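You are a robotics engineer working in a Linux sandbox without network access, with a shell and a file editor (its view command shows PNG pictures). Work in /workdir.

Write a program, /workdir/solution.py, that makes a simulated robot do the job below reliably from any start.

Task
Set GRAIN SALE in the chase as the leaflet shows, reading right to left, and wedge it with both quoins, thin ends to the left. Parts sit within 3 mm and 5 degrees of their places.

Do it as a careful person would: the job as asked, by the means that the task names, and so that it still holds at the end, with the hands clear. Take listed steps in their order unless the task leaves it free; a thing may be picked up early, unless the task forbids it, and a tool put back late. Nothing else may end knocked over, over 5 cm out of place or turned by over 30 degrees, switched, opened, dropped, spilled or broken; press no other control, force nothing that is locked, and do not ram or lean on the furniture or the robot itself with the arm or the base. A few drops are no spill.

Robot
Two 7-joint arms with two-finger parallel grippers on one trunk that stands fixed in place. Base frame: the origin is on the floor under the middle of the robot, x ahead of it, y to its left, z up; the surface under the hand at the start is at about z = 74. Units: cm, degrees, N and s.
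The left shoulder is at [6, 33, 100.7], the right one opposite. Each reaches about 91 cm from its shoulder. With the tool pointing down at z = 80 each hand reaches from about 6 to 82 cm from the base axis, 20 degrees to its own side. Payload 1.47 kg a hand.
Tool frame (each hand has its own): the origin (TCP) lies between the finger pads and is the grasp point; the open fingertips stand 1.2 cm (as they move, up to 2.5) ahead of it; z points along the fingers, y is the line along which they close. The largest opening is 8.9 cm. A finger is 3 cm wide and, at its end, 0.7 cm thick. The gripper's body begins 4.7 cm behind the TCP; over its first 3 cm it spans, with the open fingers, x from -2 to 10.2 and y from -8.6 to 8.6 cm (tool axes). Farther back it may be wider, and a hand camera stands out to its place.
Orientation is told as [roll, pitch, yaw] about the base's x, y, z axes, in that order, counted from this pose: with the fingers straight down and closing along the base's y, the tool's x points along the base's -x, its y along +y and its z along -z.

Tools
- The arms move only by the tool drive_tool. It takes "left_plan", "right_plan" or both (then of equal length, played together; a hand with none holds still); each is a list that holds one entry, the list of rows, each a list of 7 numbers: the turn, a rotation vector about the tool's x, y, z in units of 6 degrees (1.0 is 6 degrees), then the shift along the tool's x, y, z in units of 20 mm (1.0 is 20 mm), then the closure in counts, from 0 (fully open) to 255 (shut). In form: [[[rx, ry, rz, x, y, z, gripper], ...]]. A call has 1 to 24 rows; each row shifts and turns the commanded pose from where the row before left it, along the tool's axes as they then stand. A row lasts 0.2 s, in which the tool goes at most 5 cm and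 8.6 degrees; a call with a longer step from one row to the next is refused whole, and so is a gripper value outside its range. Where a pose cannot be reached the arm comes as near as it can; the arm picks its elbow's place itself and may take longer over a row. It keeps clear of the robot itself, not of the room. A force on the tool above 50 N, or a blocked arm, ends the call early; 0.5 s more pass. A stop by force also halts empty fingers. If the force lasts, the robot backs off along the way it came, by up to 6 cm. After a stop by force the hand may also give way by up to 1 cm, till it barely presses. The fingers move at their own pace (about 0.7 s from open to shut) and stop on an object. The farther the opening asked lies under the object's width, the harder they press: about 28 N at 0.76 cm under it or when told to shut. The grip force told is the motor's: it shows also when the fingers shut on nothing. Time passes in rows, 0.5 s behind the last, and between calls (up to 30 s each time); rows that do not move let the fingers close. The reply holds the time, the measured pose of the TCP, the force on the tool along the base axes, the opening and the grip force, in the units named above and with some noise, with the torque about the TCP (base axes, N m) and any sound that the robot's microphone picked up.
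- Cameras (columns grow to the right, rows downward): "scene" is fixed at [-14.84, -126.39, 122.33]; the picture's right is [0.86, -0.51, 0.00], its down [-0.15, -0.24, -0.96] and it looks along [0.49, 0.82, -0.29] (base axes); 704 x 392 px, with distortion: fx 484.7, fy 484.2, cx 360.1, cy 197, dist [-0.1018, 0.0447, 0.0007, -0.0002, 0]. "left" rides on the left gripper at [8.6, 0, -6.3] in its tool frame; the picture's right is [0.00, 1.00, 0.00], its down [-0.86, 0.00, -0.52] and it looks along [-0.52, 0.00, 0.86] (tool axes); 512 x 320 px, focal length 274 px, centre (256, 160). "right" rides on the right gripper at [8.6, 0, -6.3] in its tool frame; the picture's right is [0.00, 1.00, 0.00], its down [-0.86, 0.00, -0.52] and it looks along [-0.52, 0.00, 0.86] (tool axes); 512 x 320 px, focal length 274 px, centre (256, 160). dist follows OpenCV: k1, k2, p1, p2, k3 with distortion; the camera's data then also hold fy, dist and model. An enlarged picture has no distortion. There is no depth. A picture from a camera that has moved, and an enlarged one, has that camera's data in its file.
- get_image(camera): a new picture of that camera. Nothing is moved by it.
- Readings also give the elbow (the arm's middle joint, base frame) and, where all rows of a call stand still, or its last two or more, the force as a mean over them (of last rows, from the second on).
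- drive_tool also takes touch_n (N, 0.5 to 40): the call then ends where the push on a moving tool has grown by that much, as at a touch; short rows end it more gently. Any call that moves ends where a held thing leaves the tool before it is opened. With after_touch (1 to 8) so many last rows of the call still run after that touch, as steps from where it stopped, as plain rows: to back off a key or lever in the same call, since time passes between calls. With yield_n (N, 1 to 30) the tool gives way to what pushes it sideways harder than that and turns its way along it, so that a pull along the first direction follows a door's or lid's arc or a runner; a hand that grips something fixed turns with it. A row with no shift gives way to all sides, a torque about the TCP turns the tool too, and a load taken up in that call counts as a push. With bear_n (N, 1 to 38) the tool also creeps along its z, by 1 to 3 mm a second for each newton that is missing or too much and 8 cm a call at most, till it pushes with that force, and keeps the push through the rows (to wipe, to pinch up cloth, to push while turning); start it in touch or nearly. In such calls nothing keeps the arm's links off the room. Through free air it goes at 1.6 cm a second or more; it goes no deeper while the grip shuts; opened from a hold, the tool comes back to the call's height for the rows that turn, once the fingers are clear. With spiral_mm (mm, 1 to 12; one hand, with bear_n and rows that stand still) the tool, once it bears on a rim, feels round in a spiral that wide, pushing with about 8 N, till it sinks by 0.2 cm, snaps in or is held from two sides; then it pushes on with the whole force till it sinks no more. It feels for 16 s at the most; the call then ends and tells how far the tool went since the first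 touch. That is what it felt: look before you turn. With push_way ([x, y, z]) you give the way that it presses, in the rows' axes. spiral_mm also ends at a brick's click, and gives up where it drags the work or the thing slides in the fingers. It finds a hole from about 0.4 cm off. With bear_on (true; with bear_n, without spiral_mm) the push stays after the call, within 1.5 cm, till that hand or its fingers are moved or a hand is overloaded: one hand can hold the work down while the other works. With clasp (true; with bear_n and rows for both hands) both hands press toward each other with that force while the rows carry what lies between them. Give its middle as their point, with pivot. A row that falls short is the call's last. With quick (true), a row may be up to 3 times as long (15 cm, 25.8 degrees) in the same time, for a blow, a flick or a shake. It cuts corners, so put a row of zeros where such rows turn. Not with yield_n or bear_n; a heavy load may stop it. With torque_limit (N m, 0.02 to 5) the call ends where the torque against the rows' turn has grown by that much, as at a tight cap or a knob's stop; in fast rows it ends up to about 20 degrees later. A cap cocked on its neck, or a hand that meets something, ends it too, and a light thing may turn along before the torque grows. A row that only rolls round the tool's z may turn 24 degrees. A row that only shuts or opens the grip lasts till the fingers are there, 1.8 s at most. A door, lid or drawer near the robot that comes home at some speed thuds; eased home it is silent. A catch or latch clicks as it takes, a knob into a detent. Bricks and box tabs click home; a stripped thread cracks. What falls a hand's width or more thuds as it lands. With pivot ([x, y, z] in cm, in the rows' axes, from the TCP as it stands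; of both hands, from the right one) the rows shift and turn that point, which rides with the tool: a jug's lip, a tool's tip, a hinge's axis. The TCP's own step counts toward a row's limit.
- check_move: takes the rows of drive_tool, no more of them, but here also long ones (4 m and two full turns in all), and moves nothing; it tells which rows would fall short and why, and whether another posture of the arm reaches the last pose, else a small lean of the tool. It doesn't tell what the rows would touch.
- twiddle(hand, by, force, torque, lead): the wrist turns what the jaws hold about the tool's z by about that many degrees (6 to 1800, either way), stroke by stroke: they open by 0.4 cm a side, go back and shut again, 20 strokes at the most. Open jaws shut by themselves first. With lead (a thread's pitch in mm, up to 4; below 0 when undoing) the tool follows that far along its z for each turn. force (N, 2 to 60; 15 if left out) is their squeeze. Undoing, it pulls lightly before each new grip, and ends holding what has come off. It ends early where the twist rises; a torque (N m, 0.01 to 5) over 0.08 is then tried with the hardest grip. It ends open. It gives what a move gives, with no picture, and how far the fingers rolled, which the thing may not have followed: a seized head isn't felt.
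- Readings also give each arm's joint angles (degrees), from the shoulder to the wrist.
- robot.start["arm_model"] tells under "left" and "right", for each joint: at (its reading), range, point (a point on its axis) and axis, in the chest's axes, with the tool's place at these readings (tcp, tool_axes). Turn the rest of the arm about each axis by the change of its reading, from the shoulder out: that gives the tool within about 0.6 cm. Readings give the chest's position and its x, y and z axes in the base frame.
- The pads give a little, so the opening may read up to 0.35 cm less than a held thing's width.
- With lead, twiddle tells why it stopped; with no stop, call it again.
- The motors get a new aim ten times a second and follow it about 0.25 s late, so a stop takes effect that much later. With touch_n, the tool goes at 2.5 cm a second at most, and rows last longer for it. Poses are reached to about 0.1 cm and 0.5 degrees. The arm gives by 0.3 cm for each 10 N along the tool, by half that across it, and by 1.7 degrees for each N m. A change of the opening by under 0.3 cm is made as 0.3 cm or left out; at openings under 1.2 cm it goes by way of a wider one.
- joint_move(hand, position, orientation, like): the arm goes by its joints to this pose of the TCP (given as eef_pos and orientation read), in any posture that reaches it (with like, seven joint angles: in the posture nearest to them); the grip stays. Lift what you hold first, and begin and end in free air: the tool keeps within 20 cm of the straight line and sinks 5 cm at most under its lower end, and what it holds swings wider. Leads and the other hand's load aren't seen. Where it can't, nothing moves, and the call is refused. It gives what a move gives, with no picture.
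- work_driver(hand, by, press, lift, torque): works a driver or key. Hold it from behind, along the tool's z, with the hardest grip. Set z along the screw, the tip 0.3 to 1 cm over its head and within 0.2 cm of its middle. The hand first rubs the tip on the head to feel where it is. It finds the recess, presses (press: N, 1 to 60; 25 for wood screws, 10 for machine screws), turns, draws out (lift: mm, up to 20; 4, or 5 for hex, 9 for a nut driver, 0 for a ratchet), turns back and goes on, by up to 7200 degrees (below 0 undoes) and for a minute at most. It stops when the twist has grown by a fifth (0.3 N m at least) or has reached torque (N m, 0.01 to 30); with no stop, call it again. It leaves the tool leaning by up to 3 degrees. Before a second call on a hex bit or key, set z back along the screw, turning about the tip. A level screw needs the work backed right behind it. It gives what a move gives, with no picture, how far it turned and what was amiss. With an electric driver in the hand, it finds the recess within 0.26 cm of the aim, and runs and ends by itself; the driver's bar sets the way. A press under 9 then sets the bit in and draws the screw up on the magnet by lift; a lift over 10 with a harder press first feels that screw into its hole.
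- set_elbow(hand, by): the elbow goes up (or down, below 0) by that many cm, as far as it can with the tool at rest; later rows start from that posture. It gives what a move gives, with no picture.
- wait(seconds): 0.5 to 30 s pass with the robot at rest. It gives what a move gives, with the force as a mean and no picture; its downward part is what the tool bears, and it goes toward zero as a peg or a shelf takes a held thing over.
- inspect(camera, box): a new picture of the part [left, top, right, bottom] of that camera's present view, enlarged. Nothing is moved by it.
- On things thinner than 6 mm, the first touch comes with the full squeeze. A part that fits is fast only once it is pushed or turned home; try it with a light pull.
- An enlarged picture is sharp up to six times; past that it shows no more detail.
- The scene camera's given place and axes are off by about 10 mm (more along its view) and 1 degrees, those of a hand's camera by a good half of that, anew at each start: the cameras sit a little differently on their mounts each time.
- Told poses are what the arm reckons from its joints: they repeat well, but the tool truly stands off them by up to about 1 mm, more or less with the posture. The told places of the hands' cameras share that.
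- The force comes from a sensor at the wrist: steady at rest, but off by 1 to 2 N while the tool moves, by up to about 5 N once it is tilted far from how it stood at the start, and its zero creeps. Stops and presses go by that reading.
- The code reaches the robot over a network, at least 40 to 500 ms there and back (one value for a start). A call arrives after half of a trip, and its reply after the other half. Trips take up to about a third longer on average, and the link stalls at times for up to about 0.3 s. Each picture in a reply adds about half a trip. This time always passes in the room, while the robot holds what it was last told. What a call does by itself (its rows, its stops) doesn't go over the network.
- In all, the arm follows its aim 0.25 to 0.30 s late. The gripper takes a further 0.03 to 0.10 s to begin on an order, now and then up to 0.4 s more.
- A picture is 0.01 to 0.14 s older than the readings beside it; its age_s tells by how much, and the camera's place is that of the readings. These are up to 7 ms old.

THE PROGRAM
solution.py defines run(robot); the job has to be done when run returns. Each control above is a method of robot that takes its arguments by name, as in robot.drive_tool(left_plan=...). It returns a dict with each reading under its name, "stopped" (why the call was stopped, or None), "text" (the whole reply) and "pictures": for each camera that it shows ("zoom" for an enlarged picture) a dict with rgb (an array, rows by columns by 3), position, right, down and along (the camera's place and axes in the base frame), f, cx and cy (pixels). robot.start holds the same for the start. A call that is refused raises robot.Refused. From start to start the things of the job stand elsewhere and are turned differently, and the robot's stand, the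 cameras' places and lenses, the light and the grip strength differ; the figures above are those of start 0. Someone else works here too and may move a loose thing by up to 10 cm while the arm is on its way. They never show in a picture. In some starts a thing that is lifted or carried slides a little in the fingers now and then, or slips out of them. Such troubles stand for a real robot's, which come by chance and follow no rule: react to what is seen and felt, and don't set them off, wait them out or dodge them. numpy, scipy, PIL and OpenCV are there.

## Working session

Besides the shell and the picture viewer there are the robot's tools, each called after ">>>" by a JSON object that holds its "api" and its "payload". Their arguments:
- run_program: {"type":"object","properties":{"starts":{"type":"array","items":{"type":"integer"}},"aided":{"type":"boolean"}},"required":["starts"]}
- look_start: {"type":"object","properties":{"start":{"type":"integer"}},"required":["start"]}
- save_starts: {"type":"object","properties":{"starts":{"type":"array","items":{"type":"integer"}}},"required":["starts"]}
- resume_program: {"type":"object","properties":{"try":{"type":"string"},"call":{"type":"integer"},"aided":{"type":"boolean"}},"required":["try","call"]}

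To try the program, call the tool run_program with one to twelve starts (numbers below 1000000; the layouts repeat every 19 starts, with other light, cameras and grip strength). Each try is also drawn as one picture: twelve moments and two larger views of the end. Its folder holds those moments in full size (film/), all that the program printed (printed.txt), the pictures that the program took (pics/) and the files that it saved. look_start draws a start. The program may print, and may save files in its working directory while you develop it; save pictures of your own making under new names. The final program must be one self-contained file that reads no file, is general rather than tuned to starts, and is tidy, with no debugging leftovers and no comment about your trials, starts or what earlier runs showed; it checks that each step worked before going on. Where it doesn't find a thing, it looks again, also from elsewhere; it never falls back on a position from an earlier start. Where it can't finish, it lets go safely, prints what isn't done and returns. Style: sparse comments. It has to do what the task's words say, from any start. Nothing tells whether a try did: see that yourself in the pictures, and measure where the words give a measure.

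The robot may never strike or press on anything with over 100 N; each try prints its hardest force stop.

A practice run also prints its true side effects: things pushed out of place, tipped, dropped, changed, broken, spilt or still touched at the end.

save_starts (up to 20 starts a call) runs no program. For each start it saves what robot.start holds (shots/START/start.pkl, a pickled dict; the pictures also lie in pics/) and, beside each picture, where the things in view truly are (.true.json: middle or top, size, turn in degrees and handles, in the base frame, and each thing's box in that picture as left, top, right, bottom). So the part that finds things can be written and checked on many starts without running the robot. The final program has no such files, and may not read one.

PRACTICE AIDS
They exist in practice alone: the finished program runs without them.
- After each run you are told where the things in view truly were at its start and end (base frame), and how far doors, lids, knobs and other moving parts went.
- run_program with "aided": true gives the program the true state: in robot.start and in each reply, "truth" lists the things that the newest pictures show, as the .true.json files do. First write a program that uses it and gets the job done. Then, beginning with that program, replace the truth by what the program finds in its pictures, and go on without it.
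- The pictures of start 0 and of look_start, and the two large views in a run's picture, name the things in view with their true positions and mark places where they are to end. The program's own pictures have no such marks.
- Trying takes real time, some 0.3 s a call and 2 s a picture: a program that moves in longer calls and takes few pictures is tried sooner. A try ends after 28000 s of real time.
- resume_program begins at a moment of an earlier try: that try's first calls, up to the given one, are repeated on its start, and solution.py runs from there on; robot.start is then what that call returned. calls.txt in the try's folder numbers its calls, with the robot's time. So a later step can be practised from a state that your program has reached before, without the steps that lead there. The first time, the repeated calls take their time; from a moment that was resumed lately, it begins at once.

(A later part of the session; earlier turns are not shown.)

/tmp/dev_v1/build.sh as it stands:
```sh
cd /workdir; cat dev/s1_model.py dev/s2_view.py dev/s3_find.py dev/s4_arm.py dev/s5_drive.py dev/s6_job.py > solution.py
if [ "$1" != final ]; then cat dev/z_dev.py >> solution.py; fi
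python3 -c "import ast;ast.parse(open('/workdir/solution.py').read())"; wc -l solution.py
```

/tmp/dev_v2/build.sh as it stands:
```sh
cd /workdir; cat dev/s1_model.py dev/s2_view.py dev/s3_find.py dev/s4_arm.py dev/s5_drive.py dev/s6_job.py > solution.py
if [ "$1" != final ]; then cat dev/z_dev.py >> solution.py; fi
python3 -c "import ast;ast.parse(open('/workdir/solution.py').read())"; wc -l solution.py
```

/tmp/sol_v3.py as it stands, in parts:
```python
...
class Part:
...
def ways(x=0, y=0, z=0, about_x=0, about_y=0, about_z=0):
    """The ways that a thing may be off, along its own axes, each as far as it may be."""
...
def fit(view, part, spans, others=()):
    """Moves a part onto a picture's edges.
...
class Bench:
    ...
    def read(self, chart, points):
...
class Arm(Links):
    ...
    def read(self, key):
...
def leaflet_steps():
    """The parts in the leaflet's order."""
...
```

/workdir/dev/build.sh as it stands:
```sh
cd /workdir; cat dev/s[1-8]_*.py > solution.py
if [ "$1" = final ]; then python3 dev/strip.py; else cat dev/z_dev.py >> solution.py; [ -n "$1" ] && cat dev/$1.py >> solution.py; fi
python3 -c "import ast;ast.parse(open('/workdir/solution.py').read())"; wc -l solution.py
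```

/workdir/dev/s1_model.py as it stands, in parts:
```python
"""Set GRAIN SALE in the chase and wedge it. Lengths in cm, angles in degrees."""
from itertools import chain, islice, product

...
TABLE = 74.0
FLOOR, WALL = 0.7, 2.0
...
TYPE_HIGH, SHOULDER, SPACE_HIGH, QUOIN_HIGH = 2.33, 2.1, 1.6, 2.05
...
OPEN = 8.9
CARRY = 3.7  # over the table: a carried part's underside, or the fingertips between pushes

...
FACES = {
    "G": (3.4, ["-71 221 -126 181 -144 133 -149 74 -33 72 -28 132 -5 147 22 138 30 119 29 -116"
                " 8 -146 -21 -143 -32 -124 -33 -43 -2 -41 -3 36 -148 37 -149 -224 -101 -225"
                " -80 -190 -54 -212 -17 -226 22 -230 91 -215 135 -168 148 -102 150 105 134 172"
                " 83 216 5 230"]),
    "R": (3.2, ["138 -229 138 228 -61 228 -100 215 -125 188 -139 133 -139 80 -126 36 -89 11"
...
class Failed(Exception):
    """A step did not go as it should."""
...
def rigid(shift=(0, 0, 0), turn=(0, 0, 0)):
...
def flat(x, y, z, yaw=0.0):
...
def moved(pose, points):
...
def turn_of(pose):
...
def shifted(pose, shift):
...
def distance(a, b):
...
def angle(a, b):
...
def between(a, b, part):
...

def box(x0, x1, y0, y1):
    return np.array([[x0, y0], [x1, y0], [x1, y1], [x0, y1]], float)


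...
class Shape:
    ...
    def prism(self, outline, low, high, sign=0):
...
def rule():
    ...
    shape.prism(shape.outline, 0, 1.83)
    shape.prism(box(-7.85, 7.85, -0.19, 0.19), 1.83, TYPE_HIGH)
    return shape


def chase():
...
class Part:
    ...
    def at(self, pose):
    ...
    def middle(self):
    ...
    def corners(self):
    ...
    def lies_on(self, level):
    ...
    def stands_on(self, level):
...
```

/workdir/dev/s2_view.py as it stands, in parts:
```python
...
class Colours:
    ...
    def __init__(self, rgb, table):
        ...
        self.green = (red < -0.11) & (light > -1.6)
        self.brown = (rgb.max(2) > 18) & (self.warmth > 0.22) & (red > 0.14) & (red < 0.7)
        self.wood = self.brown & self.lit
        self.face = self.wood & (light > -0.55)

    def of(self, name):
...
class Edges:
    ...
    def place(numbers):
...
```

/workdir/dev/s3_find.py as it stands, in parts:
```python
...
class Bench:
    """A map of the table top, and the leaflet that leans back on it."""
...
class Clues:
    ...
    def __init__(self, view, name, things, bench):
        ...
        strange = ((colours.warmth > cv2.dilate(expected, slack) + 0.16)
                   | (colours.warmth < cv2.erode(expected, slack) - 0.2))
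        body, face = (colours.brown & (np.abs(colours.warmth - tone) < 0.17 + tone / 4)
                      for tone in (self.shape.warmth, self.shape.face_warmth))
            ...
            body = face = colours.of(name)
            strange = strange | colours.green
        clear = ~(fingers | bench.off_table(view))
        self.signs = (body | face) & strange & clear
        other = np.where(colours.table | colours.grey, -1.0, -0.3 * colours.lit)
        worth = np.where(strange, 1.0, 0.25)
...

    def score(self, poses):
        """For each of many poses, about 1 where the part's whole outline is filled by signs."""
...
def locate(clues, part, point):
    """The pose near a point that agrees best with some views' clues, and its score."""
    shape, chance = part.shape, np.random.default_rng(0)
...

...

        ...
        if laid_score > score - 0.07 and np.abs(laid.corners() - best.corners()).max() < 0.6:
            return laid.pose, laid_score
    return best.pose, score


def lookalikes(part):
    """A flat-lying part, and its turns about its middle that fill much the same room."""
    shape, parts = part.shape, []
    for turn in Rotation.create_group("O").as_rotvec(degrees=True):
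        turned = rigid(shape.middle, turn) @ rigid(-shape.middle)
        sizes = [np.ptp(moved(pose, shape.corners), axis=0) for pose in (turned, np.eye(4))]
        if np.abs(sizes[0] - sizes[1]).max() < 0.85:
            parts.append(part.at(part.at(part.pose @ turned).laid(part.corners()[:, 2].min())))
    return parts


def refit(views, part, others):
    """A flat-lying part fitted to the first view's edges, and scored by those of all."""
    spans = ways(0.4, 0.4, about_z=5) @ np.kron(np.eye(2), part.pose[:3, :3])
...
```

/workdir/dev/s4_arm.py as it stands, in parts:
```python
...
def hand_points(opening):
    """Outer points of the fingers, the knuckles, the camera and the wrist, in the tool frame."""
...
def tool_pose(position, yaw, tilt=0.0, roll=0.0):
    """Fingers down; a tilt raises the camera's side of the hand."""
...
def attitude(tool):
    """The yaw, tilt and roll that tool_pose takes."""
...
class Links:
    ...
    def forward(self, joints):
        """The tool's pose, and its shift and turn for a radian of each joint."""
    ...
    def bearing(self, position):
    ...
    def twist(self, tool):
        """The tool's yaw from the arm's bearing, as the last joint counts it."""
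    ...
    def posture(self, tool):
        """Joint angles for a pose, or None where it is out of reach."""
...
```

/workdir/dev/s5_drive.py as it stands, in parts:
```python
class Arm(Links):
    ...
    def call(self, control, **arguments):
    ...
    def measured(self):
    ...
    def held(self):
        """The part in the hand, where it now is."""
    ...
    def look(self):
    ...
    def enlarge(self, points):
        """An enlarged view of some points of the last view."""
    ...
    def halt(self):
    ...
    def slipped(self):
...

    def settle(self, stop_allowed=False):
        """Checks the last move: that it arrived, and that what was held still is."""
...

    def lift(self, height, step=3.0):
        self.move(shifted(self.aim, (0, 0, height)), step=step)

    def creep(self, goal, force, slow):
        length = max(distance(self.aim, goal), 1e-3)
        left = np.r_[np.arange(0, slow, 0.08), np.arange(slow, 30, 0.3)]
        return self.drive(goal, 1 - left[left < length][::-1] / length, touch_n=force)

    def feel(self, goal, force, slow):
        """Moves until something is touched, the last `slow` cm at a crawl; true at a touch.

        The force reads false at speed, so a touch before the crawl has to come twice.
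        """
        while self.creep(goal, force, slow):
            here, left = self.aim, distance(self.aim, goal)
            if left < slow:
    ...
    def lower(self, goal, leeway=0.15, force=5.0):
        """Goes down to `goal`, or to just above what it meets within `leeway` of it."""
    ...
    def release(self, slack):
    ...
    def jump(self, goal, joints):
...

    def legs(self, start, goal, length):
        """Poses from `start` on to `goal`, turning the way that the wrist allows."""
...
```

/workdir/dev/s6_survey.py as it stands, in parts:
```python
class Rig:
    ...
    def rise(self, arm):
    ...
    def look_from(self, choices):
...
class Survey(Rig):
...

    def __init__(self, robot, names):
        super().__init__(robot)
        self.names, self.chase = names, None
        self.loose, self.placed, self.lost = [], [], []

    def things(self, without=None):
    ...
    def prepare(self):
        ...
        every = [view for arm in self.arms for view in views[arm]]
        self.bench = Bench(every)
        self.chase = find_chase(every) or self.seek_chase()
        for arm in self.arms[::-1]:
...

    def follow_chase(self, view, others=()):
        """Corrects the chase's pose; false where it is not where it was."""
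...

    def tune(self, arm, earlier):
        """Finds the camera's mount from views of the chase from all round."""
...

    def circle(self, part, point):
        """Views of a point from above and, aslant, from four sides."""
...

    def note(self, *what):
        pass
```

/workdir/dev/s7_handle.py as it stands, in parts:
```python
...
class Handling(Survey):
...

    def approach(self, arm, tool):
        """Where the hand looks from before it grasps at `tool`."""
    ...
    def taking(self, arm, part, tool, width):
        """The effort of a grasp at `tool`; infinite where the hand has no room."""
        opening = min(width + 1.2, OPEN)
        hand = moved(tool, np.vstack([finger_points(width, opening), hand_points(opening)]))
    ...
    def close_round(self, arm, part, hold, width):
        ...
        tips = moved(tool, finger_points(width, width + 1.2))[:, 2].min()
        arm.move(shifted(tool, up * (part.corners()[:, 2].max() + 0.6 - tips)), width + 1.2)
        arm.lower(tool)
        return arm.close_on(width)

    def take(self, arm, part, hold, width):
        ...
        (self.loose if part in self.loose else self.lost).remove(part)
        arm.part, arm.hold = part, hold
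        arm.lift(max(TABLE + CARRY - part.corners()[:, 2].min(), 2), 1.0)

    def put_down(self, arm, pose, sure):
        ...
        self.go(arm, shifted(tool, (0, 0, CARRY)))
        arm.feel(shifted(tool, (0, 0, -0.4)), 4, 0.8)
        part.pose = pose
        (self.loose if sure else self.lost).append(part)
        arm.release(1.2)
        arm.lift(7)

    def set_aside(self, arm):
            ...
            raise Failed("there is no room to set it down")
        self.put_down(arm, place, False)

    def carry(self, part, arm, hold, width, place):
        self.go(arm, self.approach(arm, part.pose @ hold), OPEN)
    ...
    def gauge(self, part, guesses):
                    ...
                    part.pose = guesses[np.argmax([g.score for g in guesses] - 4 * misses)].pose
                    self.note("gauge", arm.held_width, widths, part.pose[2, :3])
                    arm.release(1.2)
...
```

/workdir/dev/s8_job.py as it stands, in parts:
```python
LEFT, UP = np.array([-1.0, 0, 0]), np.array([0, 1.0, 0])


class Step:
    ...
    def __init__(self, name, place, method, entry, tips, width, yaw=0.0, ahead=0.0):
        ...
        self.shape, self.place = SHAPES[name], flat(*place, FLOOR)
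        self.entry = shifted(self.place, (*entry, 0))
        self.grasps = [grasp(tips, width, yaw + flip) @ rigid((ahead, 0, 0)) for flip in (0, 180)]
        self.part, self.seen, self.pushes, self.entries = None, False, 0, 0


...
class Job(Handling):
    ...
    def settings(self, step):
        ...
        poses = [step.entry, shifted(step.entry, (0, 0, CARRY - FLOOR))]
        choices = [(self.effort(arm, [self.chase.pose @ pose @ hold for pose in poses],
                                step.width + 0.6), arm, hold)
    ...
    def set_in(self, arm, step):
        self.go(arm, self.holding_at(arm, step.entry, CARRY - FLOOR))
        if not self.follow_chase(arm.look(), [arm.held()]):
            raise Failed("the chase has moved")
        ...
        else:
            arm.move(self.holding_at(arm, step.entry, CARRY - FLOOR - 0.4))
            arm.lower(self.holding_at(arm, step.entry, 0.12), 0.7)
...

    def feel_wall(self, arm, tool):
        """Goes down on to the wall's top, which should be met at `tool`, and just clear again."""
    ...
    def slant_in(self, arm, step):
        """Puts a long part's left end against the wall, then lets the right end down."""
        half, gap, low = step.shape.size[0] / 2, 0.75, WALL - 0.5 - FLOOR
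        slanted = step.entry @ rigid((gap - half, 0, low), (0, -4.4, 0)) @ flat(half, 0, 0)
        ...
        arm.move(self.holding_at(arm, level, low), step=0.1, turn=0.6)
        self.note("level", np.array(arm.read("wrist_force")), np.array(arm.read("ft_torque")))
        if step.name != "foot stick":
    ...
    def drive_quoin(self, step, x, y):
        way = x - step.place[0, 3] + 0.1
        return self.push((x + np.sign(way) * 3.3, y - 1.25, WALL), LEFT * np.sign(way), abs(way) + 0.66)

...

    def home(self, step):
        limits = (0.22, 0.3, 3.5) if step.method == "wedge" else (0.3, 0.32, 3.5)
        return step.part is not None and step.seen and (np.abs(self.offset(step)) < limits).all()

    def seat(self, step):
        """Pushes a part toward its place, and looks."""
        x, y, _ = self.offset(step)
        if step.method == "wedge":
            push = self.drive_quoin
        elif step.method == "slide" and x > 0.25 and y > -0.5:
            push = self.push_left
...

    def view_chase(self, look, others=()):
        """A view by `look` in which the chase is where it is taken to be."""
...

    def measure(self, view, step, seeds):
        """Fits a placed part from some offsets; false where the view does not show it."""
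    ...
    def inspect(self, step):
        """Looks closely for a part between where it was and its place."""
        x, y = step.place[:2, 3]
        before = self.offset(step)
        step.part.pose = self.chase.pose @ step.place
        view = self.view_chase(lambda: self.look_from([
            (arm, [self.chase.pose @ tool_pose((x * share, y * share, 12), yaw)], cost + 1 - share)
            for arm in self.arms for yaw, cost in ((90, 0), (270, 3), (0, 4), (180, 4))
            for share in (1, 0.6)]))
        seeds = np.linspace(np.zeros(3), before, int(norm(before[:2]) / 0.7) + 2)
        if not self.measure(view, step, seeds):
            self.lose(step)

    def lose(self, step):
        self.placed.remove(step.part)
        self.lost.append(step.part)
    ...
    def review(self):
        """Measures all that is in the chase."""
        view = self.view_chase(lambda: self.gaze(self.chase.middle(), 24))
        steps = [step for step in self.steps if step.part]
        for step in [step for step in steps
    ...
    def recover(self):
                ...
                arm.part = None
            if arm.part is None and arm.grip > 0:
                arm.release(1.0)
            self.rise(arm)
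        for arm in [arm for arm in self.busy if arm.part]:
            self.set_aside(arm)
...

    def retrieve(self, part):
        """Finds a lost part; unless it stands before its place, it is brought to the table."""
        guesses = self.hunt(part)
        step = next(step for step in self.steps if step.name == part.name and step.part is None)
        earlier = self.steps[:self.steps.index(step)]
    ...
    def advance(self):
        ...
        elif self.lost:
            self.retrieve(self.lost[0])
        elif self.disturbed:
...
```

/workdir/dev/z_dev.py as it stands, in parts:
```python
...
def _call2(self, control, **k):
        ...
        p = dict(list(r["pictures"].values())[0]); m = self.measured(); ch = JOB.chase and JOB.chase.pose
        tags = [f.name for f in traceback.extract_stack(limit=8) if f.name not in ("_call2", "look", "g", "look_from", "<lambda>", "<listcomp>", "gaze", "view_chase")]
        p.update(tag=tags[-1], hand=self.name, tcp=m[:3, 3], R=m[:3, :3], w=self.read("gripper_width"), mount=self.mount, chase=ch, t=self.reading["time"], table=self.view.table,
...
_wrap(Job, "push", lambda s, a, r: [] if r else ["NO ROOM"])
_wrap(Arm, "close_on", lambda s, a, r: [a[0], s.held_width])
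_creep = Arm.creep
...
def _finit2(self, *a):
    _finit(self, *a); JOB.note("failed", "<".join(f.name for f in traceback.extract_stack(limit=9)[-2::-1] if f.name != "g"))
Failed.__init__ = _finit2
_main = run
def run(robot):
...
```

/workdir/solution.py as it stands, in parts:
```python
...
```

```bash
cd /workdir; cp /tmp/sol_v3.py solution.py; cat > dev/t12.py <<'E'
import glob
exec(open('/workdir/dev/tv.py').read())
for f in ('s4_arm','s5_drive','s6_survey','s7_handle','s8_job'): exec(open(f'/workdir/dev/{f}.py').read())
steps=leaflet_steps(); out=[]
for r in sys.argv[1:]:
    L,B=load(r); anchor=[p for p in L if p['tag']=='spot'][0]['chase']
    for i,p in enumerate(L):
        if p['tag'] not in('inspect','set_in','review') or p['lost']: continue
        v=mk(p); n=len(p['placed'])
        if [q[0] for q in p['placed']]!=[s.name for s in steps[:n]]: continue
        def things(c): return [Part(s.name,c@s.place) for s in steps[:n]]+[Part(a,b) for a,b in p['loose']]+([Part(p['carried'][0],v.tool@inv(p['carried'][1]))] if p['carried'] else [])
        ch=Part('chase',anchor)
        ps,fs,cs=fit(v,ch,ways(.12,.12,about_z=.4),things(anchor)); pw,fw,cw=fit(v,ch,ways(.6,.6,about_z=2),things(anchor))
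        m=[np.nan]*3
        if p['tag']=='inspect':
            s=steps[n-1]; part=Part(s.name,anchor@s.place); o=things(anchor); del o[n-1]
            pp,sh,c=fit(v,part,ways(.5,.5,about_z=3),o+[ch])
            m=[(inv(s.place)@inv(c)@pp)[:2,3] for c in (anchor,ps,pw)]
            out.append((r,i,p['tag'],p['hand'],s.name,(inv(anchor)@ps)[:2,3],fs,(inv(anchor)@pw)[:2,3],fw,cs,m))
        else: out.append((r,i,p['tag'],p['hand'],'',(inv(anchor)@ps)[:2,3],fs,(inv(anchor)@pw)[:2,3],fw,cs,None))
pickle.dump(out,open(f'/tmp/t12_{sys.argv[1]}.pkl','wb'))
E
(python3 dev/t12.py 011_start0 011_start2 011_start14 012_start3 012_start4 012_start6 012_start7 &  python3 dev/t12.py 012_start9 012_start10 012_start11 012_start12 012_start13 012_start16 012_start18; wait)
cat > /tmp/an.py <<'E'
import pickle,glob,numpy as np
np.set_printoptions(precision=2,suppress=True,linewidth=170)
o=sum([pickle.load(open(f,'rb')) for f in glob.glob('/tmp/t12_*.pkl')],[])
P=lambda a:np.percentile(a,[0,2,16,50,84,98,100],axis=0).T
for tag in('set_in','inspect','review'):
    e=[x for x in o if x[2]==tag]; print(tag,len(e)); print(' small',*P([x[5] for x in e]),'found',P([x[6] for x in e])); print(' wide ',*P([x[7] for x in e]),'gain',P([x[8]-x[6] for x in e]))
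for grp in (list('NARGELS'),['I'],['quad'],['rule'],['long stick','foot stick','short stick'],['red quoin','green quoin']):
    e=[x for x in o if x[4] in grp]; print(grp,len(e))
    for k,n in enumerate(('anchor','small','wide')): print('  ',n,*P([x[10][k] for x in e]))
E
python3 /tmp/an.py
```

```text
set_in 221
 small [-0.18 -0.09 -0.04  0.01  0.07  0.21  0.25] [-0.14 -0.1  -0.04 -0.    0.03  0.12  0.18] found [0.58 0.63 0.72 0.82 0.88 0.94 0.97]
 wide  [-0.38 -0.1  -0.05  0.01  0.07  0.21  0.25] [-0.14 -0.11 -0.04 -0.    0.03  0.12  0.18] gain [-0.05 -0.   -0.   -0.    0.    0.    0.06]
inspect 243
 small [-0.11 -0.09 -0.03  0.01  0.06  0.17  0.19] [-0.1  -0.08 -0.03  0.02  0.06  0.18  0.23] found [0.63 0.66 0.73 0.8  0.88 0.93 0.96]
 wide  [-0.11 -0.09 -0.03  0.01  0.06  0.17  0.19] [-0.1  -0.08 -0.03  0.02  0.07  0.18  0.23] gain [-0.03 -0.   -0.   -0.    0.    0.    0.01]
review 22
 small [-0.14 -0.14 -0.03  0.03  0.1   0.23  0.25] [-0.11 -0.1  -0.05 -0.    0.06  0.11  0.15] found [0.67 0.69 0.79 0.84 0.88 0.94 0.94]
 wide  [-0.14 -0.14 -0.03  0.03  0.1   0.23  0.25] [-0.11 -0.1  -0.05 -0.    0.06  0.11  0.15] gain [-0. -0. -0. -0.  0.  0.  0.]
['N', 'A', 'R', 'G', 'E', 'L', 'S'] 119
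   anchor [-0.54 -0.16 -0.09 -0.03  0.03  0.13  0.14] [-0.53 -0.39 -0.14 -0.01  0.04  0.08  0.18]
   small [-0.49 -0.15 -0.1  -0.05  0.02  0.07  0.15] [-0.52 -0.44 -0.16 -0.03  0.02  0.07  0.07]
   wide [-0.49 -0.15 -0.1  -0.05  0.02  0.07  0.15] [-0.52 -0.44 -0.16 -0.03  0.02  0.07  0.07]
['I'] 14
   anchor [-0.04 -0.04 -0.03  0.    0.09  0.13  0.14] [-0.19 -0.16 -0.1  -0.03  0.03  0.05  0.05]
   small [-0.05 -0.04 -0.02  0.    0.06  0.08  0.08] [-0.19 -0.17 -0.11 -0.04  0.02  0.06  0.07]
   wide [-0.05 -0.04 -0.02  0.    0.06  0.08  0.08] [-0.19 -0.17 -0.11 -0.04  0.02  0.06  0.07]
['quad'] 26
   anchor [-0.19 -0.18 -0.12  0.01  0.09  0.13  0.14] [-0.54 -0.37 -0.19 -0.08 -0.01  0.11  0.11]
   small [-0.19 -0.18 -0.15 -0.02  0.05  0.1   0.11] [-0.52 -0.38 -0.18 -0.1  -0.03  0.01  0.01]
   wide [-0.19 -0.18 -0.15 -0.02  0.05  0.1   0.11] [-0.52 -0.38 -0.18 -0.1  -0.03  0.01  0.01]
['rule'] 13
   anchor [-0.05 -0.05 -0.04  0.02  0.06  0.11  0.12] [-0.03 -0.01  0.02  0.06  0.08  0.16  0.18]
   small [-0.05 -0.05 -0.04 -0.03 -0.01  0.03  0.03] [-0.16 -0.12  0.02  0.06  0.08  0.1   0.1 ]
   wide [-0.05 -0.05 -0.04 -0.03 -0.01  0.03  0.03] [-0.16 -0.12  0.02  0.06  0.08  0.1   0.1 ]
['long stick', 'foot stick', 'short stick'] 40
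   anchor [-0.16 -0.14 -0.07 -0.02  0.03  0.11  0.14] [-0.13 -0.1  -0.05 -0.01  0.04  0.09  0.15]
   small [-0.1  -0.09 -0.06 -0.04 -0.    0.01  0.01] [-0.21 -0.15 -0.06 -0.03  0.02  0.06  0.06]
   wide [-0.1  -0.09 -0.06 -0.04 -0.    0.01  0.01] [-0.21 -0.15 -0.06 -0.03  0.02  0.06  0.06]
['red quoin', 'green quoin'] 31
   anchor [-0.27 -0.26 -0.2  -0.11 -0.04  0.07  0.09] [0.   0.03 0.08 0.14 0.19 0.28 0.29]
   small [-0.25 -0.24 -0.19 -0.14 -0.08 -0.02 -0.02] [0.05 0.06 0.09 0.1  0.12 0.16 0.22]
   wide [-0.25 -0.24 -0.19 -0.14 -0.08 -0.02 -0.02] [0.05 0.06 0.09 0.1  0.12 0.16 0.22]
```

```bash
cd /workdir; cp -r dev /tmp/dev_v3; python3 - <<'E'
import re
def sub(f,a,b,n=1):
    s=open(f'dev/{f}.py').read(); assert s.count(a)>=1,(f,a); assert n==0 or s.count(a)==n,(f,a,s.count(a)); open(f'dev/{f}.py','w').write(s.replace(a,b))
def block(f,start,end,new):
    s=open(f'dev/{f}.py').read(); i=s.index(start); j=s.index(end,i) if end else len(s); open(f'dev/{f}.py','w').write(s[:i]+new+s[j:])
sub('s1_model','CARRY = 3.7','CARRY = 4.2')
sub('s1_model','''    shape.prism(box(-7.85, 7.85, -0.19, 0.19), 1.83, TYPE_HIGH)
''','''    shape.prism(box(-7.85, 7.85, -0.19, 0.19), 1.83, TYPE_HIGH)
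    del shape.rests[4]  # it does not stand on its ridge
''')
sub('s1_model','''def box(x0''','''def stepwise(a, b, step, turn):
    """Poses from a on to b, at most so many cm and degrees apart."""
    count = int(np.ceil(max(distance(a, b) / step, angle(a, b) / turn, 1)))
    return [between(a, b, (i + 1) / count) for i in range(count)]


def box(x0''')
sub('s2_view','''        self.brown = (rgb.max(2) > 18) & (self.warmth > 0.22) & (red > 0.14) & (red < 0.7)
        self.wood = self.brown & self.lit
        self.face = self.wood & (light > -0.55)
''','''        self.bright = light > -0.55
        self.brown = (rgb.max(2) > 18) & (self.warmth > 0.16) & (red > 0.14) & (red < 0.7)
        self.wood = self.brown & self.lit & (self.warmth > 0.22)
        self.face = self.wood & self.bright
''')
sub('s3_find','''                   | (colours.warmth < cv2.erode(expected, slack) - 0.2))
''','''                   | (colours.warmth < cv2.erode(expected, slack) - 0.2) & ~colours.bright)
''')
sub('s3_find','''            strange = strange | colours.green
''','''            strange = strange | colours.green
        elif name in FACES:
            body &= ~colours.bright
''')
block('s3_find','def lookalikes','def refit','''def lookalikes(part):
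    """A flat-lying part, and its turns about its middle that fill much the same room."""
    shape, parts = part.shape, []
    for turn in Rotation.create_group("O").as_rotvec(degrees=True):
        turn = rigid(shape.middle, turn) @ rigid(-shape.middle)
        sizes = [np.ptp(moved(pose, shape.corners), axis=0) for pose in (turn, np.eye(4))]
        laid = part.at(part.pose @ turn).laid(part.corners()[:, 2].min())
        if np.abs(sizes[0] - sizes[1]).max() < 0.85 and angle(laid, part.pose @ turn) < 20:
            parts.append(part.at(laid))
    return parts


''')
sub('s3_find','''"""A flat-lying part fitted''','''"""A part fitted''')
block('s5_drive','    def settle','    def lift','''    def settle(self, feeling=False):
        """Checks the last move: that it arrived, and that what was held still is."""
        if self.slipped():
            raise Failed("it slipped out of the fingers")
        if self.reading["stopped"] and not feeling:
            raise Failed(self.reading["stopped"])
        if max(distance(self.aim, self.measured()),
               angle(self.aim, self.measured()) / 5) > (0.9 if feeling else 0.4):
            raise Failed("the arm fell short")

    def drive(self, poses, **options):
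        """Goes through poses, a row for each, until the last one, a stop or a slip."""
        closure = float(np.clip(255 * (1 - self.grip / OPEN), 0, 255))
        for first in range(0, len(poses), 24):
            rows = []
            for pose in poses[first:first + 24]:
                step, self.aim = inv(self.aim) @ pose, pose
                rows.append([*(turn_of(step) / 6).tolist(), *(step[:3, 3] / 2).tolist(), closure])
            self.reading = self.call("drive_tool", **{f"{self.name}_plan": [rows]}, **options)
            if self.reading["stopped"] or self.slipped():
                return

    def move(self, goal, grip=None, step=3.0, turn=8.0):
        if grip is not None:
            self.grip = min(grip, OPEN)
        self.drive(stepwise(self.aim, goal, step, turn))
        self.settle()

''')
block('s5_drive','    def creep','    def feel','''    def creep(self, goal, force, slow):
        start, length = self.aim, max(distance(self.aim, goal), 1e-3)
        left = np.r_[np.arange(0, slow, 0.08), np.arange(slow, 30, 0.3)]
        self.drive([between(start, goal, 1 - rest / length) for rest in left[left < length][::-1]],
                   touch_n=force)
        way, gone = (goal - start)[:3, 3], (self.measured() - start)[:3, 3]
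        if self.reading["stopped"]:
            self.aim = between(start, goal, gone @ way / length ** 2)
        self.settle(feeling=True)
        return bool(self.reading["stopped"]) or length - gone @ way / length > 0.3

''')
block('s5_drive','    def legs',None,'''    def legs(self, start, goal, count):
        """Poses from `start` on to `goal`, turning the way that the wrist allows."""
        ends = [np.r_[pose[:3, 3], self.twist(pose), attitude(pose)[1:]] for pose in (start, goal)]
        return [tool_pose(v[:3], self.bearing(v[:3]) + self.side * (v[3] + 180), *v[4:])
                for v in np.linspace(*ends, count + 1)[1:]]

    def travel(self, goal, bench):
        """Goes round the leaflet: by the joints where there is ample room, else gently by rows."""
        body = hand_points(self.read("gripper_width"))
        if self.part:
            body = np.vstack([body, self.part.at(inv(self.hold)).corners()])
        clearance = bench.clearance if bench else lambda points: 50
        room = min([1.8] + [clearance(moved(pose, body)) for pose in (self.aim, goal)]) - 0.3
        if not self.part:
            postures = [np.array(self.read("joint angles")), self.posture(goal)]
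            if postures[1] is not None:
                swept = np.vstack([moved(self.forward(joints)[0], body)
                                   for joints in np.linspace(*postures, 25)])
                if swept[:, 2].min() > TABLE + 6.5 and clearance(swept) > 3:
                    self.jump(goal, postures[1])
                    return
        for back, up in ((0, 0), (6, 0), (14, 0), (4, 4), (10, 10), (8, 28)):
            stops = [self.aim, goal]
            if back:
                stops[1:1] = [shifted(pose, (-min(back, max(pose[0, 3] - 40, 0)), 0, up))
                              for pose in stops]
            poses = [self.aim]
            for a, b in zip(stops, stops[1:]):
                turn = abs(self.twist(a) - self.twist(b))
                poses += self.legs(a, b, int(max(distance(a, b) / 11.5, turn / 60)) + 1)
            rows = [row for a, b in zip(poses, poses[1:]) for row in stepwise(a, b, 3, 8)]
            if (clearance(np.vstack([moved(row, body) for row in rows])) > room
                    and all(self.posture(pose) is not None for pose in poses[1:])):
                self.drive(rows)
                self.settle()
                return
        raise Failed("there is no free way")


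''')
# survey
sub('s6_survey','''        self.names, self.chase = names, None
''','''        self.names, self.chase, self.anchor = names, None, None
''')
sub('s6_survey','''        self.bench = Bench(every)
        self.take_stock(every)''','''        self.bench, self.anchor = Bench(every), self.chase.pose
        self.take_stock(every)''')
block('s6_survey','    def follow_chase','    def tune','''    def match_chase(self, view, others=()):
        """Takes up the arm's small errors at a view; false where the chase has moved."""
        self.move_chase(self.anchor)
        pose, found, count = fit(view, self.chase, ways(0.6, 0.6, about_z=2),
                                 self.things(self.chase) + list(others))
        self.note("chase", inv(self.anchor) @ pose, found, count)
        if found > 0.45 and distance(pose, self.anchor) < 0.4 and angle(pose, self.anchor) < 1.2:
            self.move_chase(pose)
            return True
        return count < 50

    def fix_chase(self):
        """Finds the chase anew; returns a view of it from above."""
        for again in (False, True):
            if again:
                self.move_chase(self.seek_chase().pose)
            view = self.gaze(self.chase.middle(), 24)
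            if view:
                pose, found, _ = fit(view, self.chase, ways(1, 1, about_z=3), self.things(self.chase))
                self.note("anchor", inv(self.anchor) @ pose, found)
                if found > 0.5:
                    if distance(pose, self.anchor) > 0.25 or angle(pose, self.anchor) > 0.6:
                        self.anchor = pose
                    self.move_chase(pose)
                    return view
        raise Failed("the chase did not show clearly")

''')
block('s6_survey','    def circle','    def note','''    def circle(self, point, wide):
        """Views of a point from above and, aslant, from four sides."""
        near = point + np.reshape(np.meshgrid(*[(-1, 1)] * 3), (3, -1)).T * (3.5, 3.5, 2)
        sides = [(range(0, 360, 45), (31, 15))]
        sides += [((yaw, yaw + 25, yaw - 25), (-12, 0, 12)) for yaw in (0, 90, 180, 270)]
        views = []
        for yaws, tilts in sides:
            if self.gaze(point, 27 if wide else 21, yaws, tilts):
                views.append(self.busy[0].view if wide else self.busy[0].enlarge(near))
        return views

    def hunt(self):
        """Finds one of the lost parts; returns it, and the ways that it may lie, the best first."""
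        part = self.lost[0]
        for search in (lambda: [self.gaze(part.middle() * (1, 1, 0) + (0, 0, TABLE), 32)],
                       self.survey, lambda: self.survey(50, 104)):
            views = [view for view in search() if view]
            self.take_stock(views)
            leads = [lead for view in views for lead in self.clues(view, part).leads()]
            leads.sort(key=lambda lead: norm(lead[1] - part.middle()) / 20 - np.log(lead[0]))
            tried, best = [], (0.0,)
            for _, point in leads:
                if best[0] < 1.25 and len(tried) < 3 and all(norm(point - p) > 4 for p in tried):
                    tried.append(point)
                    views = self.circle(point, any(lost.shape.long for lost in self.lost))
                    for lost in self.lost if len(views) > 1 else ():
                        guesses = self.examine(lost, point, views)
                        if guesses[0].score > best[0]:
                            best = guesses[0].score, lost, guesses
            if best[0] > 0.9:
                part.score, part, guesses = best
                part.pose = guesses[0].pose
                return part, guesses
        raise Failed("it is not to be seen")

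    def examine(self, part, point, views):
        """Ways for a part to lie near a point, each scored up to 2 by its colours and edges."""
        clues = [self.clues(view, part) for view in views]
        guesses = [locate(clues, part, point)]
        if guesses[0].lies_on(TABLE) or guesses[0].lies_on(TABLE + FLOOR):
            guesses = lookalikes(guesses[0])
        guesses = [refit(views, guess, self.things(part)) for guess in guesses]
        for guess in guesses:
            guess.score += np.mean([clue.score(guess.pose[None]) for clue in clues])
            guess.score += 0.015 * guess.pose[2, 2]
        guesses.sort(key=lambda guess: -guess.score)
        self.note("guesses", part.name, point, len(views), guesses[0].pose, *[f"{g.pose[2, :3].round(1)}{g.score:.2f}" for g in guesses[:4]])
        return guesses

''')
sub('s6_survey','''                part.score, part, guesses = best
                part.pose = guesses[0].pose
''','''                _, part, guesses = best
                part.pose, part.score = guesses[0].pose, guesses[0].score
''')
sub('s3_find','''    """The pose near a point that agrees best with some views' clues, and its score."""''','''    """A part in the pose near a point that agrees best with some views' clues."""''')
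sub('s3_find','''            return laid.pose, laid_score
    return best.pose, score''','''            return laid
    return best''')
# handling
sub('s7_handle','''    def approach(self''','''    def __init__(self, robot, names):
        super().__init__(robot, names)
        self.balked = []

    def approach(self''')
sub('s7_handle','''        """The effort of a grasp at `tool`; infinite where the hand has no room."""
''','''        """The effort of a grasp at `tool`; infinite where it has just failed or has no room."""
        if any(distance(tool, other) < 1 and angle(tool, other) < 30 for other in self.balked):
            return np.inf
''')
sub('s7_handle','''        arm.move(shifted(tool, up * (part.corners()[:, 2].max() + 0.6 - tips)), width + 1.2)
''','''        arm.move(shifted(tool, up * (part.corners()[:, 2].max() + 0.6 - tips)), width + 1.2)
        self.balked.append(tool)
''')
sub('s7_handle','''        arm.part, arm.hold = part, hold
        arm.lift(''','''        arm.part, arm.hold, self.balked = part, hold, []
        arm.lift(''')
sub('s7_handle','''                    self.note("gauge"''','''                    self.balked.pop()
                    self.note("gauge"''')
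sub('s7_handle','''        arm.feel(shifted(tool, (0, 0, -0.4)), 4, 0.8)
        part.pose = pose
        (self.loose if sure else self.lost).append(part)
''','''        arm.feel(shifted(tool, (0, 0, -0.4)), 4, 0.8)
        self.note("down", arm.aim[2, 3] - tool[2, 3])
        part.pose = pose
        (self.loose if sure and distance(arm.aim, tool) < 0.7 else self.lost).append(part)
''')
sub('s7_handle','''        self.put_down(arm, place, False)

    def carry''','''        self.put_down(arm, place, part.stands_on(TABLE))

    def carry''')
# job
sub('s8_job','''        self.entry = shifted(self.place, (*entry, 0))
''','''        self.entry = shifted(self.place, (*entry, 0))
        half = self.shape.size[0] / 2
        self.slanted = self.entry @ rigid((GAP - half, 0, LOW), (0, -4.4, 0)) @ flat(half, 0, 0)
''')
sub('s8_job','''np.array([0, 1.0, 0])
''','''np.array([0, 1.0, 0])
GAP, LOW = 0.75, 0.8  # a slanted part's left end: from what it is to meet, and over the floor
''')
sub('s8_job','''        choices = [(self.effort(arm, [self.chase.pose @ pose @ hold''','''        poses += [shifted(step.slanted, (0, 0, 1.6))] * (step.method == "slant")
        choices = [(self.effort(arm, [self.chase.pose @ pose @ hold''')
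block('s8_job','        half, gap, low = step','        self.note("level"','''        arm.move(self.holding_at(arm, step.slanted, 1.6))
        arm.lower(self.holding_at(arm, step.slanted))
        self.touch(arm, LEFT, GAP)
        half = step.shape.size[0] / 2
        x = moved(inv(self.chase.pose) @ arm.held().pose, (-half, 0, 0))[0] + half - 0.03
        level = flat(x, step.entry[1, 3], FLOOR)
        arm.move(self.holding_at(arm, level, LOW), step=0.1, turn=0.6)
''')
sub('s8_job','self.follow_chase(arm.look()','self.match_chase(arm.look()')
sub('s8_job','CARRY - FLOOR - 0.4))','TYPE_HIGH + 0.3))')
sub('s8_job','''        way = x - step.place[0, 3] + 0.1
''','''        way = x - step.place[0, 3]
''')
block('s8_job','    def home','    def seat','''    def home(self, step):
        """Whether a part was seen in its place; all but the quoins cannot go past theirs."""
        if step.part is None or not step.seen:
            return False
        x, y, turn = self.offset(step)
        if step.method == "wedge":
            return abs(x) < 0.2 and abs(turn) < 3.5
        return x < 0.28 and y > -0.3 and abs(turn) < 3.5

''')
block('s8_job','    def view_chase','    def measure','')
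block('s8_job','        x, y = step.place[:2, 3]\n        before','        seeds = np.lin','''        x, y = step.place[:2, 3]
        before = self.offset(step)
        step.part.pose = self.chase.pose @ step.place
        for again in (False, True):
            if again:
                self.fix_chase()
            view = self.look_from([
                (arm, [self.chase.pose @ tool_pose((x * share, y * share, 12), yaw)], cost - share)
                for arm in self.arms for yaw, cost in ((90, 1), (270, 4), (0, 5), (180, 5))
                for share in (1, 0.6)]) or self.fix_chase()
            if self.match_chase(view):
                break
''')
sub('s8_job','''        view = self.view_chase(lambda: self.gaze(self.chase.middle(), 24))
''','''        view = self.fix_chase()
''')
sub('s8_job','''            if arm.part is None and arm.grip > 0:
                arm.release(1.0)
            self.rise(arm)
''','''            with suppress(Failed):
                if arm.part is None and arm.grip > 0:
                    arm.release(1.0)
            with suppress(Failed):
                self.rise(arm)
            arm.halt()
''')
sub('s8_job','''    def retrieve(self, part):
        """Finds a lost part; unless it stands before its place, it is brought to the table."""
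        guesses = self.hunt(part)
''','''    def retrieve(self):
        """Finds a lost part; unless it stands before its place, it is brought to the table."""
        part, guesses = self.hunt()
''')
sub('s8_job','self.retrieve(self.lost[0])','self.retrieve()')
sub('s1_model','from itertools import','from contextlib import suppress\nfrom itertools import')
sub('z_dev','''    _finit(self, *a); JOB.note("failed", "<".join(f.name for f in traceback.extract_stack(limit=9)[-2::-1] if f.name != "g"))''',
'''    _finit(self, *a); JOB.note("failed", "<".join(f.name for f in traceback.extract_stack(limit=9)[-2::-1] if f.name != "g"))
    if "short" in str(self) or "slipped" not in str(self) and traceback.extract_stack(limit=2)[0].name == "settle":
        for m in JOB.busy: JOB.note("short", m.name, (m.measured() - m.aim)[:3, 3], angle(m.aim, m.measured()), m.read("wrist_force"), m.read("joint angles"), m.reading["stopped"])''')
sub('z_dev','"gaze", "view_chase")','"gaze", "fix_chase")')
sub('z_dev','_wrap(Arm, "close_on"','''_wrap(Arm, "jump", lambda s, a, r: ["odd", s.read("joint angles")] if abs(s.read("joint angles")[2]) > 8 else [])
_wrap(Arm, "travel", lambda s, a, r: ["drift", s.name, s.read("joint angles")] if abs(s.read("joint angles")[2]) > 15 else [])
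_wrap(Arm, "close_on"''')
E
sh dev/build.sh; sed -n '/def recover/,/def retrieve/p' dev/s8_job.py
```

```text
2134 solution.py
    def recover(self):
        """Frees the hands after a mishap."""
        for arm in self.busy:
            arm.halt()
            if self.chase and norm(arm.aim[:2, 3] - self.chase.middle()[:2]) < 24:
                self.disturbed = True
            if arm.slipped():
                self.lost.append(arm.held())
                arm.part = None
            with suppress(Failed):
                if arm.part is None and arm.grip > 0:
                    arm.release(1.0)
            with suppress(Failed):
                self.rise(arm)
            arm.halt()
        for arm in [arm for arm in self.busy if arm.part]:
            self.set_aside(arm)
        self.upset = False

    def retrieve(self):
```

>>> {"api": "run_program", "payload": {"starts": [9,12,11,18,5]}}

```text
start 9: the program ran to its end; ended at 1003 s after 588 calls; force stops 0; side effects: none; picture: runs/017_start9/film.png
truly, at the start (base frame, cm): steel chase middle [59.5, 1.1, 75.0], turned -78.0 degrees; long furniture stick middle [80.7, -28.1, 74.8], turned -145.0 degrees; short furniture stick middle [76.7, 31.3, 74.8], turned -104.0 degrees; brass rule middle [65.8, -23.4, 75.2], turned -92.0 degrees; wooden g letter middle [69.7, 40.2, 75.2], turned -71.0 degrees; wooden r letter middle [59.0, 53.2, 75.2], turned -67.0 degrees; wooden a letter middle [37.6, 0.1, 75.2], turned 1.0 degrees; wooden i letter middle [84.3, 39.1, 75.2], turned -116.0 degrees; wooden n letter middle [64.9, 20.9, 75.2], turned -126.0 degrees; blank quad middle [41.3, -28.1, 74.8], turned 108.0 degrees; wooden s letter middle [42.1, 24.6, 75.2], turned 56.0 degrees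; wooden a letter middle [41.5, 11.9, 75.2], turned -144.0 degrees; wooden l letter middle [46.1, 35.6, 75.2], turned 152.0 degrees; wooden e letter middle [56.4, 23.2, 75.2], turned 35.0 degrees; blank quad middle [63.6, -43.4, 74.8], turned 70.0 degrees; tapered foot stick middle [54.0, -17.5, 74.8], turned -26.0 degrees
truly, at the end (base frame, cm): steel chase middle [59.5, 1.1, 75.0], turned -78.0 degrees; long furniture stick middle [66.6, 2.6, 75.5], turned -78.0 degrees; short furniture stick middle [59.0, 9.1, 75.5], turned -78.0 degrees; brass rule middle [60.7, 0.5, 75.9], turned -78.0 degrees; wooden g letter middle [64.8, -4.9, 75.9], turned -78.0 degrees; wooden r letter middle [64.1, -1.6, 75.9], turned -78.0 degrees; wooden a letter middle [58.1, -1.2, 75.9], turned -78.0 degrees; wooden i letter middle [62.9, 4.3, 75.9], turned -78.0 degrees; wooden n letter middle [62.3, 6.9, 75.9], turned -78.0 degrees; blank quad middle [59.2, -6.8, 75.5], turned -78.0 degrees; wooden s letter middle [58.7, -4.4, 75.9], turned -78.0 degrees; wooden a letter middle [63.4, 1.7, 75.9], turned -78.0 degrees; wooden l letter middle [57.4, 1.9, 75.9], turned -78.0 degrees; wooden e letter middle [56.9, 4.5, 75.9], turned -78.0 degrees; blank quad middle [56.4, 6.8, 75.5], turned 102.0 degrees; tapered foot stick middle [54.1, 0.0, 75.5], turned -78.0 degrees
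The forme is set and wedged.
17 placed 0 retries

start 12: the program ran to its end; ended at 990 s after 588 calls; force stops 0; side effects: none; picture: runs/017_start12/film.png
truly, at the start (base frame, cm): steel chase middle [61.5, -8.6, 75.0], turned -91.0 degrees; long furniture stick middle [73.8, -40.5, 74.8], turned -45.0 degrees; short furniture stick middle [73.1, 36.4, 74.8], turned -156.0 degrees; brass rule middle [63.1, -29.0, 75.2], turned 80.0 degrees; wooden g letter middle [57.7, 33.3, 75.2], turned 62.0 degrees; wooden r letter middle [75.3, 24.4, 75.2], turned -45.0 degrees; wooden a letter middle [50.0, 10.0, 75.2], turned 56.0 degrees; wooden i letter middle [45.5, 44.9, 75.2], turned 48.0 degrees; wooden n letter middle [65.7, 24.6, 75.2], turned 177.0 degrees; blank quad middle [45.7, -16.1, 74.8], turned -115.0 degrees; wooden s letter middle [54.4, -25.5, 75.2], turned 17.0 degrees; wooden a letter middle [59.6, 11.5, 75.2], turned -172.0 degrees; wooden l letter middle [41.9, 19.9, 75.2], turned -159.0 degrees; wooden e letter middle [43.6, 30.1, 75.2], turned 29.0 degrees; blank quad middle [45.4, -28.0, 74.8], turned 142.0 degrees; tapered foot stick middle [42.7, -41.0, 74.8], turned -76.0 degrees
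truly, at the end (base frame, cm): steel chase middle [61.5, -8.6, 75.0], turned -91.0 degrees; long furniture stick middle [68.9, -8.6, 75.5], turned -91.0 degrees; short furniture stick middle [62.8, -0.7, 75.5], turned 89.0 degrees; brass rule middle [62.6, -9.4, 75.9], turned 89.0 degrees; wooden g letter middle [65.5, -15.5, 75.9], turned -91.0 degrees; wooden r letter middle [65.5, -12.2, 75.9], turned -91.0 degrees; wooden a letter middle [59.7, -10.5, 75.9], turned -91.0 degrees; wooden i letter middle [65.6, -6.2, 75.9], turned -91.0 degrees; wooden n letter middle [65.6, -3.5, 75.9], turned -91.0 degrees; blank quad middle [59.8, -2.4, 75.5], turned -91.0 degrees; wooden s letter middle [59.7, -13.8, 75.9], turned -91.0 degrees; wooden a letter middle [65.5, -8.8, 75.9], turned -91.0 degrees; wooden l letter middle [59.7, -7.4, 75.9], turned -91.0 degrees; wooden e letter middle [59.8, -4.7, 75.9], turned -91.0 degrees; green quoin middle [54.7, -12.1, 75.7], turned -91.0 degrees
The forme is set and wedged.
17 placed 0 retries

start 11: the program ran to its end; ended at 1125 s after 686 calls; force stops 0; side effects: none; picture: runs/017_start11/film.png
truly, at the start (base frame, cm): steel chase middle [63.6, 10.9, 75.0], turned -180.0 degrees; long furniture stick middle [75.4, -29.5, 74.8], turned 82.0 degrees; short furniture stick middle [59.0, 40.8, 74.8], turned -24.0 degrees; brass rule middle [65.9, -11.9, 75.2], turned 95.0 degrees; wooden g letter middle [49.9, 51.4, 75.2], turned -127.0 degrees; wooden r letter middle [47.4, 19.3, 75.2], turned -76.0 degrees; wooden a letter middle [49.6, 25.8, 75.2], turned -70.0 degrees; wooden i letter middle [46.3, 32.3, 75.2], turned 46.0 degrees; wooden n letter middle [45.9, 2.2, 75.2], turned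 7.0 degrees; blank quad middle [60.6, -25.9, 74.8], turned 132.0 degrees; wooden s letter middle [51.6, 39.8, 75.2], turned 113.0 degrees; wooden a letter middle [59.3, 30.9, 75.2], turned -87.0 degrees; wooden l letter middle [77.2, 44.6, 75.2], turned -71.0 degrees; wooden e letter middle [66.6, 28.2, 75.2], turned -23.0 degrees; blank quad middle [47.7, -26.7, 74.8], turned -174.0 degrees; tapered foot stick middle [54.3, -15.1, 74.8], turned 7.0 degrees
truly, at the end (base frame, cm): steel chase middle [63.6, 10.9, 75.0], turned -180.0 degrees; long furniture stick middle [63.6, 3.5, 75.5], turned -180.0 degrees; short furniture stick middle [71.5, 9.8, 75.5], turned 0.0 degrees; brass rule middle [62.7, 9.8, 75.9], turned -180.0 degrees; wooden g letter middle [56.7, 6.9, 75.9], turned -180.0 degrees; wooden r letter middle [60.0, 6.9, 75.9], turned -180.0 degrees; wooden a letter middle [61.6, 12.7, 75.9], turned -180.0 degrees; wooden i letter middle [66.0, 6.9, 75.9], turned 0.0 degrees; wooden n letter middle [68.7, 6.9, 75.9], turned -180.0 degrees; blank quad middle [55.9, 12.7, 75.5], turned -180.0 degrees; wooden s letter middle [58.3, 12.7, 75.9], turned -180.0 degrees; wooden a letter middle [63.4, 6.9, 75.9], turned -180.0 degrees; wooden l letter middle [64.7, 12.7, 75.9], turned -180.0 degrees; wooden e letter middle [67.4, 12.7, 75.9], turned -180.0 degrees; blank quad middle [69.7, 12.7, 75.5], turned -180.0 degrees; tapered foot stick middle [63.6, 16.4, 75.5], turned -180.0 degrees
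The forme is set and wedged.
17 placed 1 retries

start 18: the program ran to its end; ended at 1242 s after 676 calls; force stops 0; side effects: none; picture: runs/017_start18/film.png
truly, at the start (base frame, cm): steel chase middle [57.9, 3.8, 75.0], turned -116.0 degrees; long furniture stick middle [57.1, -21.4, 74.8], turned -91.0 degrees; short furniture stick middle [84.1, 50.4, 74.8], turned 125.0 degrees; brass rule middle [68.4, -23.8, 75.2], turned 32.0 degrees; wooden g letter middle [49.7, 48.3, 75.2], turned 6.0 degrees; wooden r letter middle [72.7, 31.0, 75.2], turned -52.0 degrees; wooden a letter middle [48.3, 32.9, 75.2], turned -137.0 degrees; wooden i letter middle [62.9, 22.1, 75.2], turned 23.0 degrees; wooden n letter middle [85.9, 29.7, 75.2], turned -6.0 degrees; blank quad middle [65.3, -38.0, 74.8], turned -14.0 degrees; wooden s letter middle [70.4, 41.5, 75.2], turned -166.0 degrees; wooden a letter middle [56.3, 30.2, 75.2], turned 21.0 degrees; wooden l letter middle [61.1, 40.3, 75.2], turned -9.0 degrees; wooden e letter middle [74.8, 22.6, 75.2], turned -148.0 degrees; blank quad middle [73.7, -14.0, 74.8], turned 17.0 degrees; tapered foot stick middle [52.4, -24.3, 74.8], turned -86.0 degrees
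truly, at the end (base frame, cm): steel chase middle [57.9, 3.8, 75.0], turned -116.0 degrees; long furniture stick middle [64.5, 0.6, 75.5], turned -116.0 degrees; short furniture stick middle [62.4, 10.4, 75.5], turned 64.0 degrees; brass rule middle [58.5, 2.6, 75.9], turned 64.0 degrees; wooden g letter middle [58.4, -4.2, 75.9], turned -116.0 degrees; wooden r letter middle [59.9, -1.2, 75.9], turned -116.0 degrees; wooden a letter middle [61.4, 1.9, 75.9], turned -116.0 degrees; wooden i letter middle [62.5, 4.2, 75.9], turned 64.0 degrees; wooden n letter middle [63.7, 6.6, 75.9], turned -116.0 degrees; blank quad middle [59.0, 10.1, 75.5], turned 64.0 degrees; wooden s letter middle [53.9, -0.2, 75.9], turned -116.0 degrees; wooden a letter middle [55.4, 2.8, 75.9], turned -116.0 degrees; wooden l letter middle [56.8, 5.6, 75.9], turned -116.0 degrees; wooden e letter middle [58.0, 8.1, 75.9], turned -116.0 degrees; blank quad middle [52.8, -2.4, 75.5], turned 64.0 degrees; tapered foot stick middle [53.0, 6.3, 75.5], turned -116.0 degrees
The forme is set and wedged.
17 placed 3 retries

start 5: the program ran to its end; ended at 1120 s after 549 calls; force stops 0; side effects: none; picture: runs/017_start5/film.png
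truly, at the start (base frame, cm): steel chase middle [58.7, 3.0, 75.0], turned -90.0 degrees; long furniture stick middle [56.0, -17.4, 74.8], turned -118.0 degrees; short furniture stick middle [76.2, 40.2, 74.8], turned -118.0 degrees; brass rule middle [65.9, -18.2, 75.2], turned -107.0 degrees; wooden g letter middle [53.3, 18.4, 75.2], turned -38.0 degrees; wooden r letter middle [65.2, 23.7, 75.2], turned 32.0 degrees; wooden a letter middle [41.7, 13.4, 75.2], turned 85.0 degrees; wooden i letter middle [54.3, 26.5, 75.2], turned -76.0 degrees; wooden n letter middle [46.1, 23.8, 75.2], turned 0.0 degrees; blank quad middle [39.7, -23.0, 74.8], turned 79.0 degrees; wooden s letter middle [42.8, -6.4, 75.2], turned 138.0 degrees; wooden a letter middle [70.4, 32.4, 75.2], turned 165.0 degrees; wooden l letter middle [49.7, 33.8, 75.2], turned 30.0 degrees; wooden e letter middle [62.1, 35.7, 75.2], turned -48.0 degrees; blank quad middle [67.9, -36.8, 74.8], turned 42.0 degrees; tapered foot stick middle [46.4, -21.1, 74.8], turned 89.0 degrees
truly, at the end (base frame, cm): steel chase middle [58.7, 3.0, 75.0], turned -90.0 degrees; long furniture stick middle [66.0, 3.0, 75.5], turned -90.0 degrees; short furniture stick middle [59.8, 10.9, 75.5], turned -90.0 degrees; brass rule middle [59.8, 2.1, 75.9], turned -90.0 degrees; wooden g letter middle [62.7, -3.9, 75.9], turned -90.0 degrees; wooden r letter middle [62.7, -0.6, 75.9], turned -90.0 degrees; wooden a letter middle [62.7, 2.8, 75.9], turned -90.0 degrees; wooden i letter middle [62.7, 5.4, 75.9], turned -90.0 degrees; wooden n letter middle [62.7, 8.1, 75.9], turned -90.0 degrees; blank quad middle [56.9, -4.6, 75.5], turned 90.0 degrees; wooden s letter middle [56.9, -2.2, 75.9], turned -90.0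 degrees; wooden a letter middle [56.9, 1.1, 75.9], turned -90.0 degrees; wooden l letter middle [56.9, 4.2, 75.9], turned -90.0 degrees; wooden e letter middle [56.9, 6.9, 75.9], turned -90.0 degrees; blank quad middle [56.9, 9.2, 75.5], turned 90.0 degrees; tapered foot stick middle [53.2, 3.1, 75.5], turned -90.0 degrees
The forme is set and wedged.
17 placed 0 retries
```

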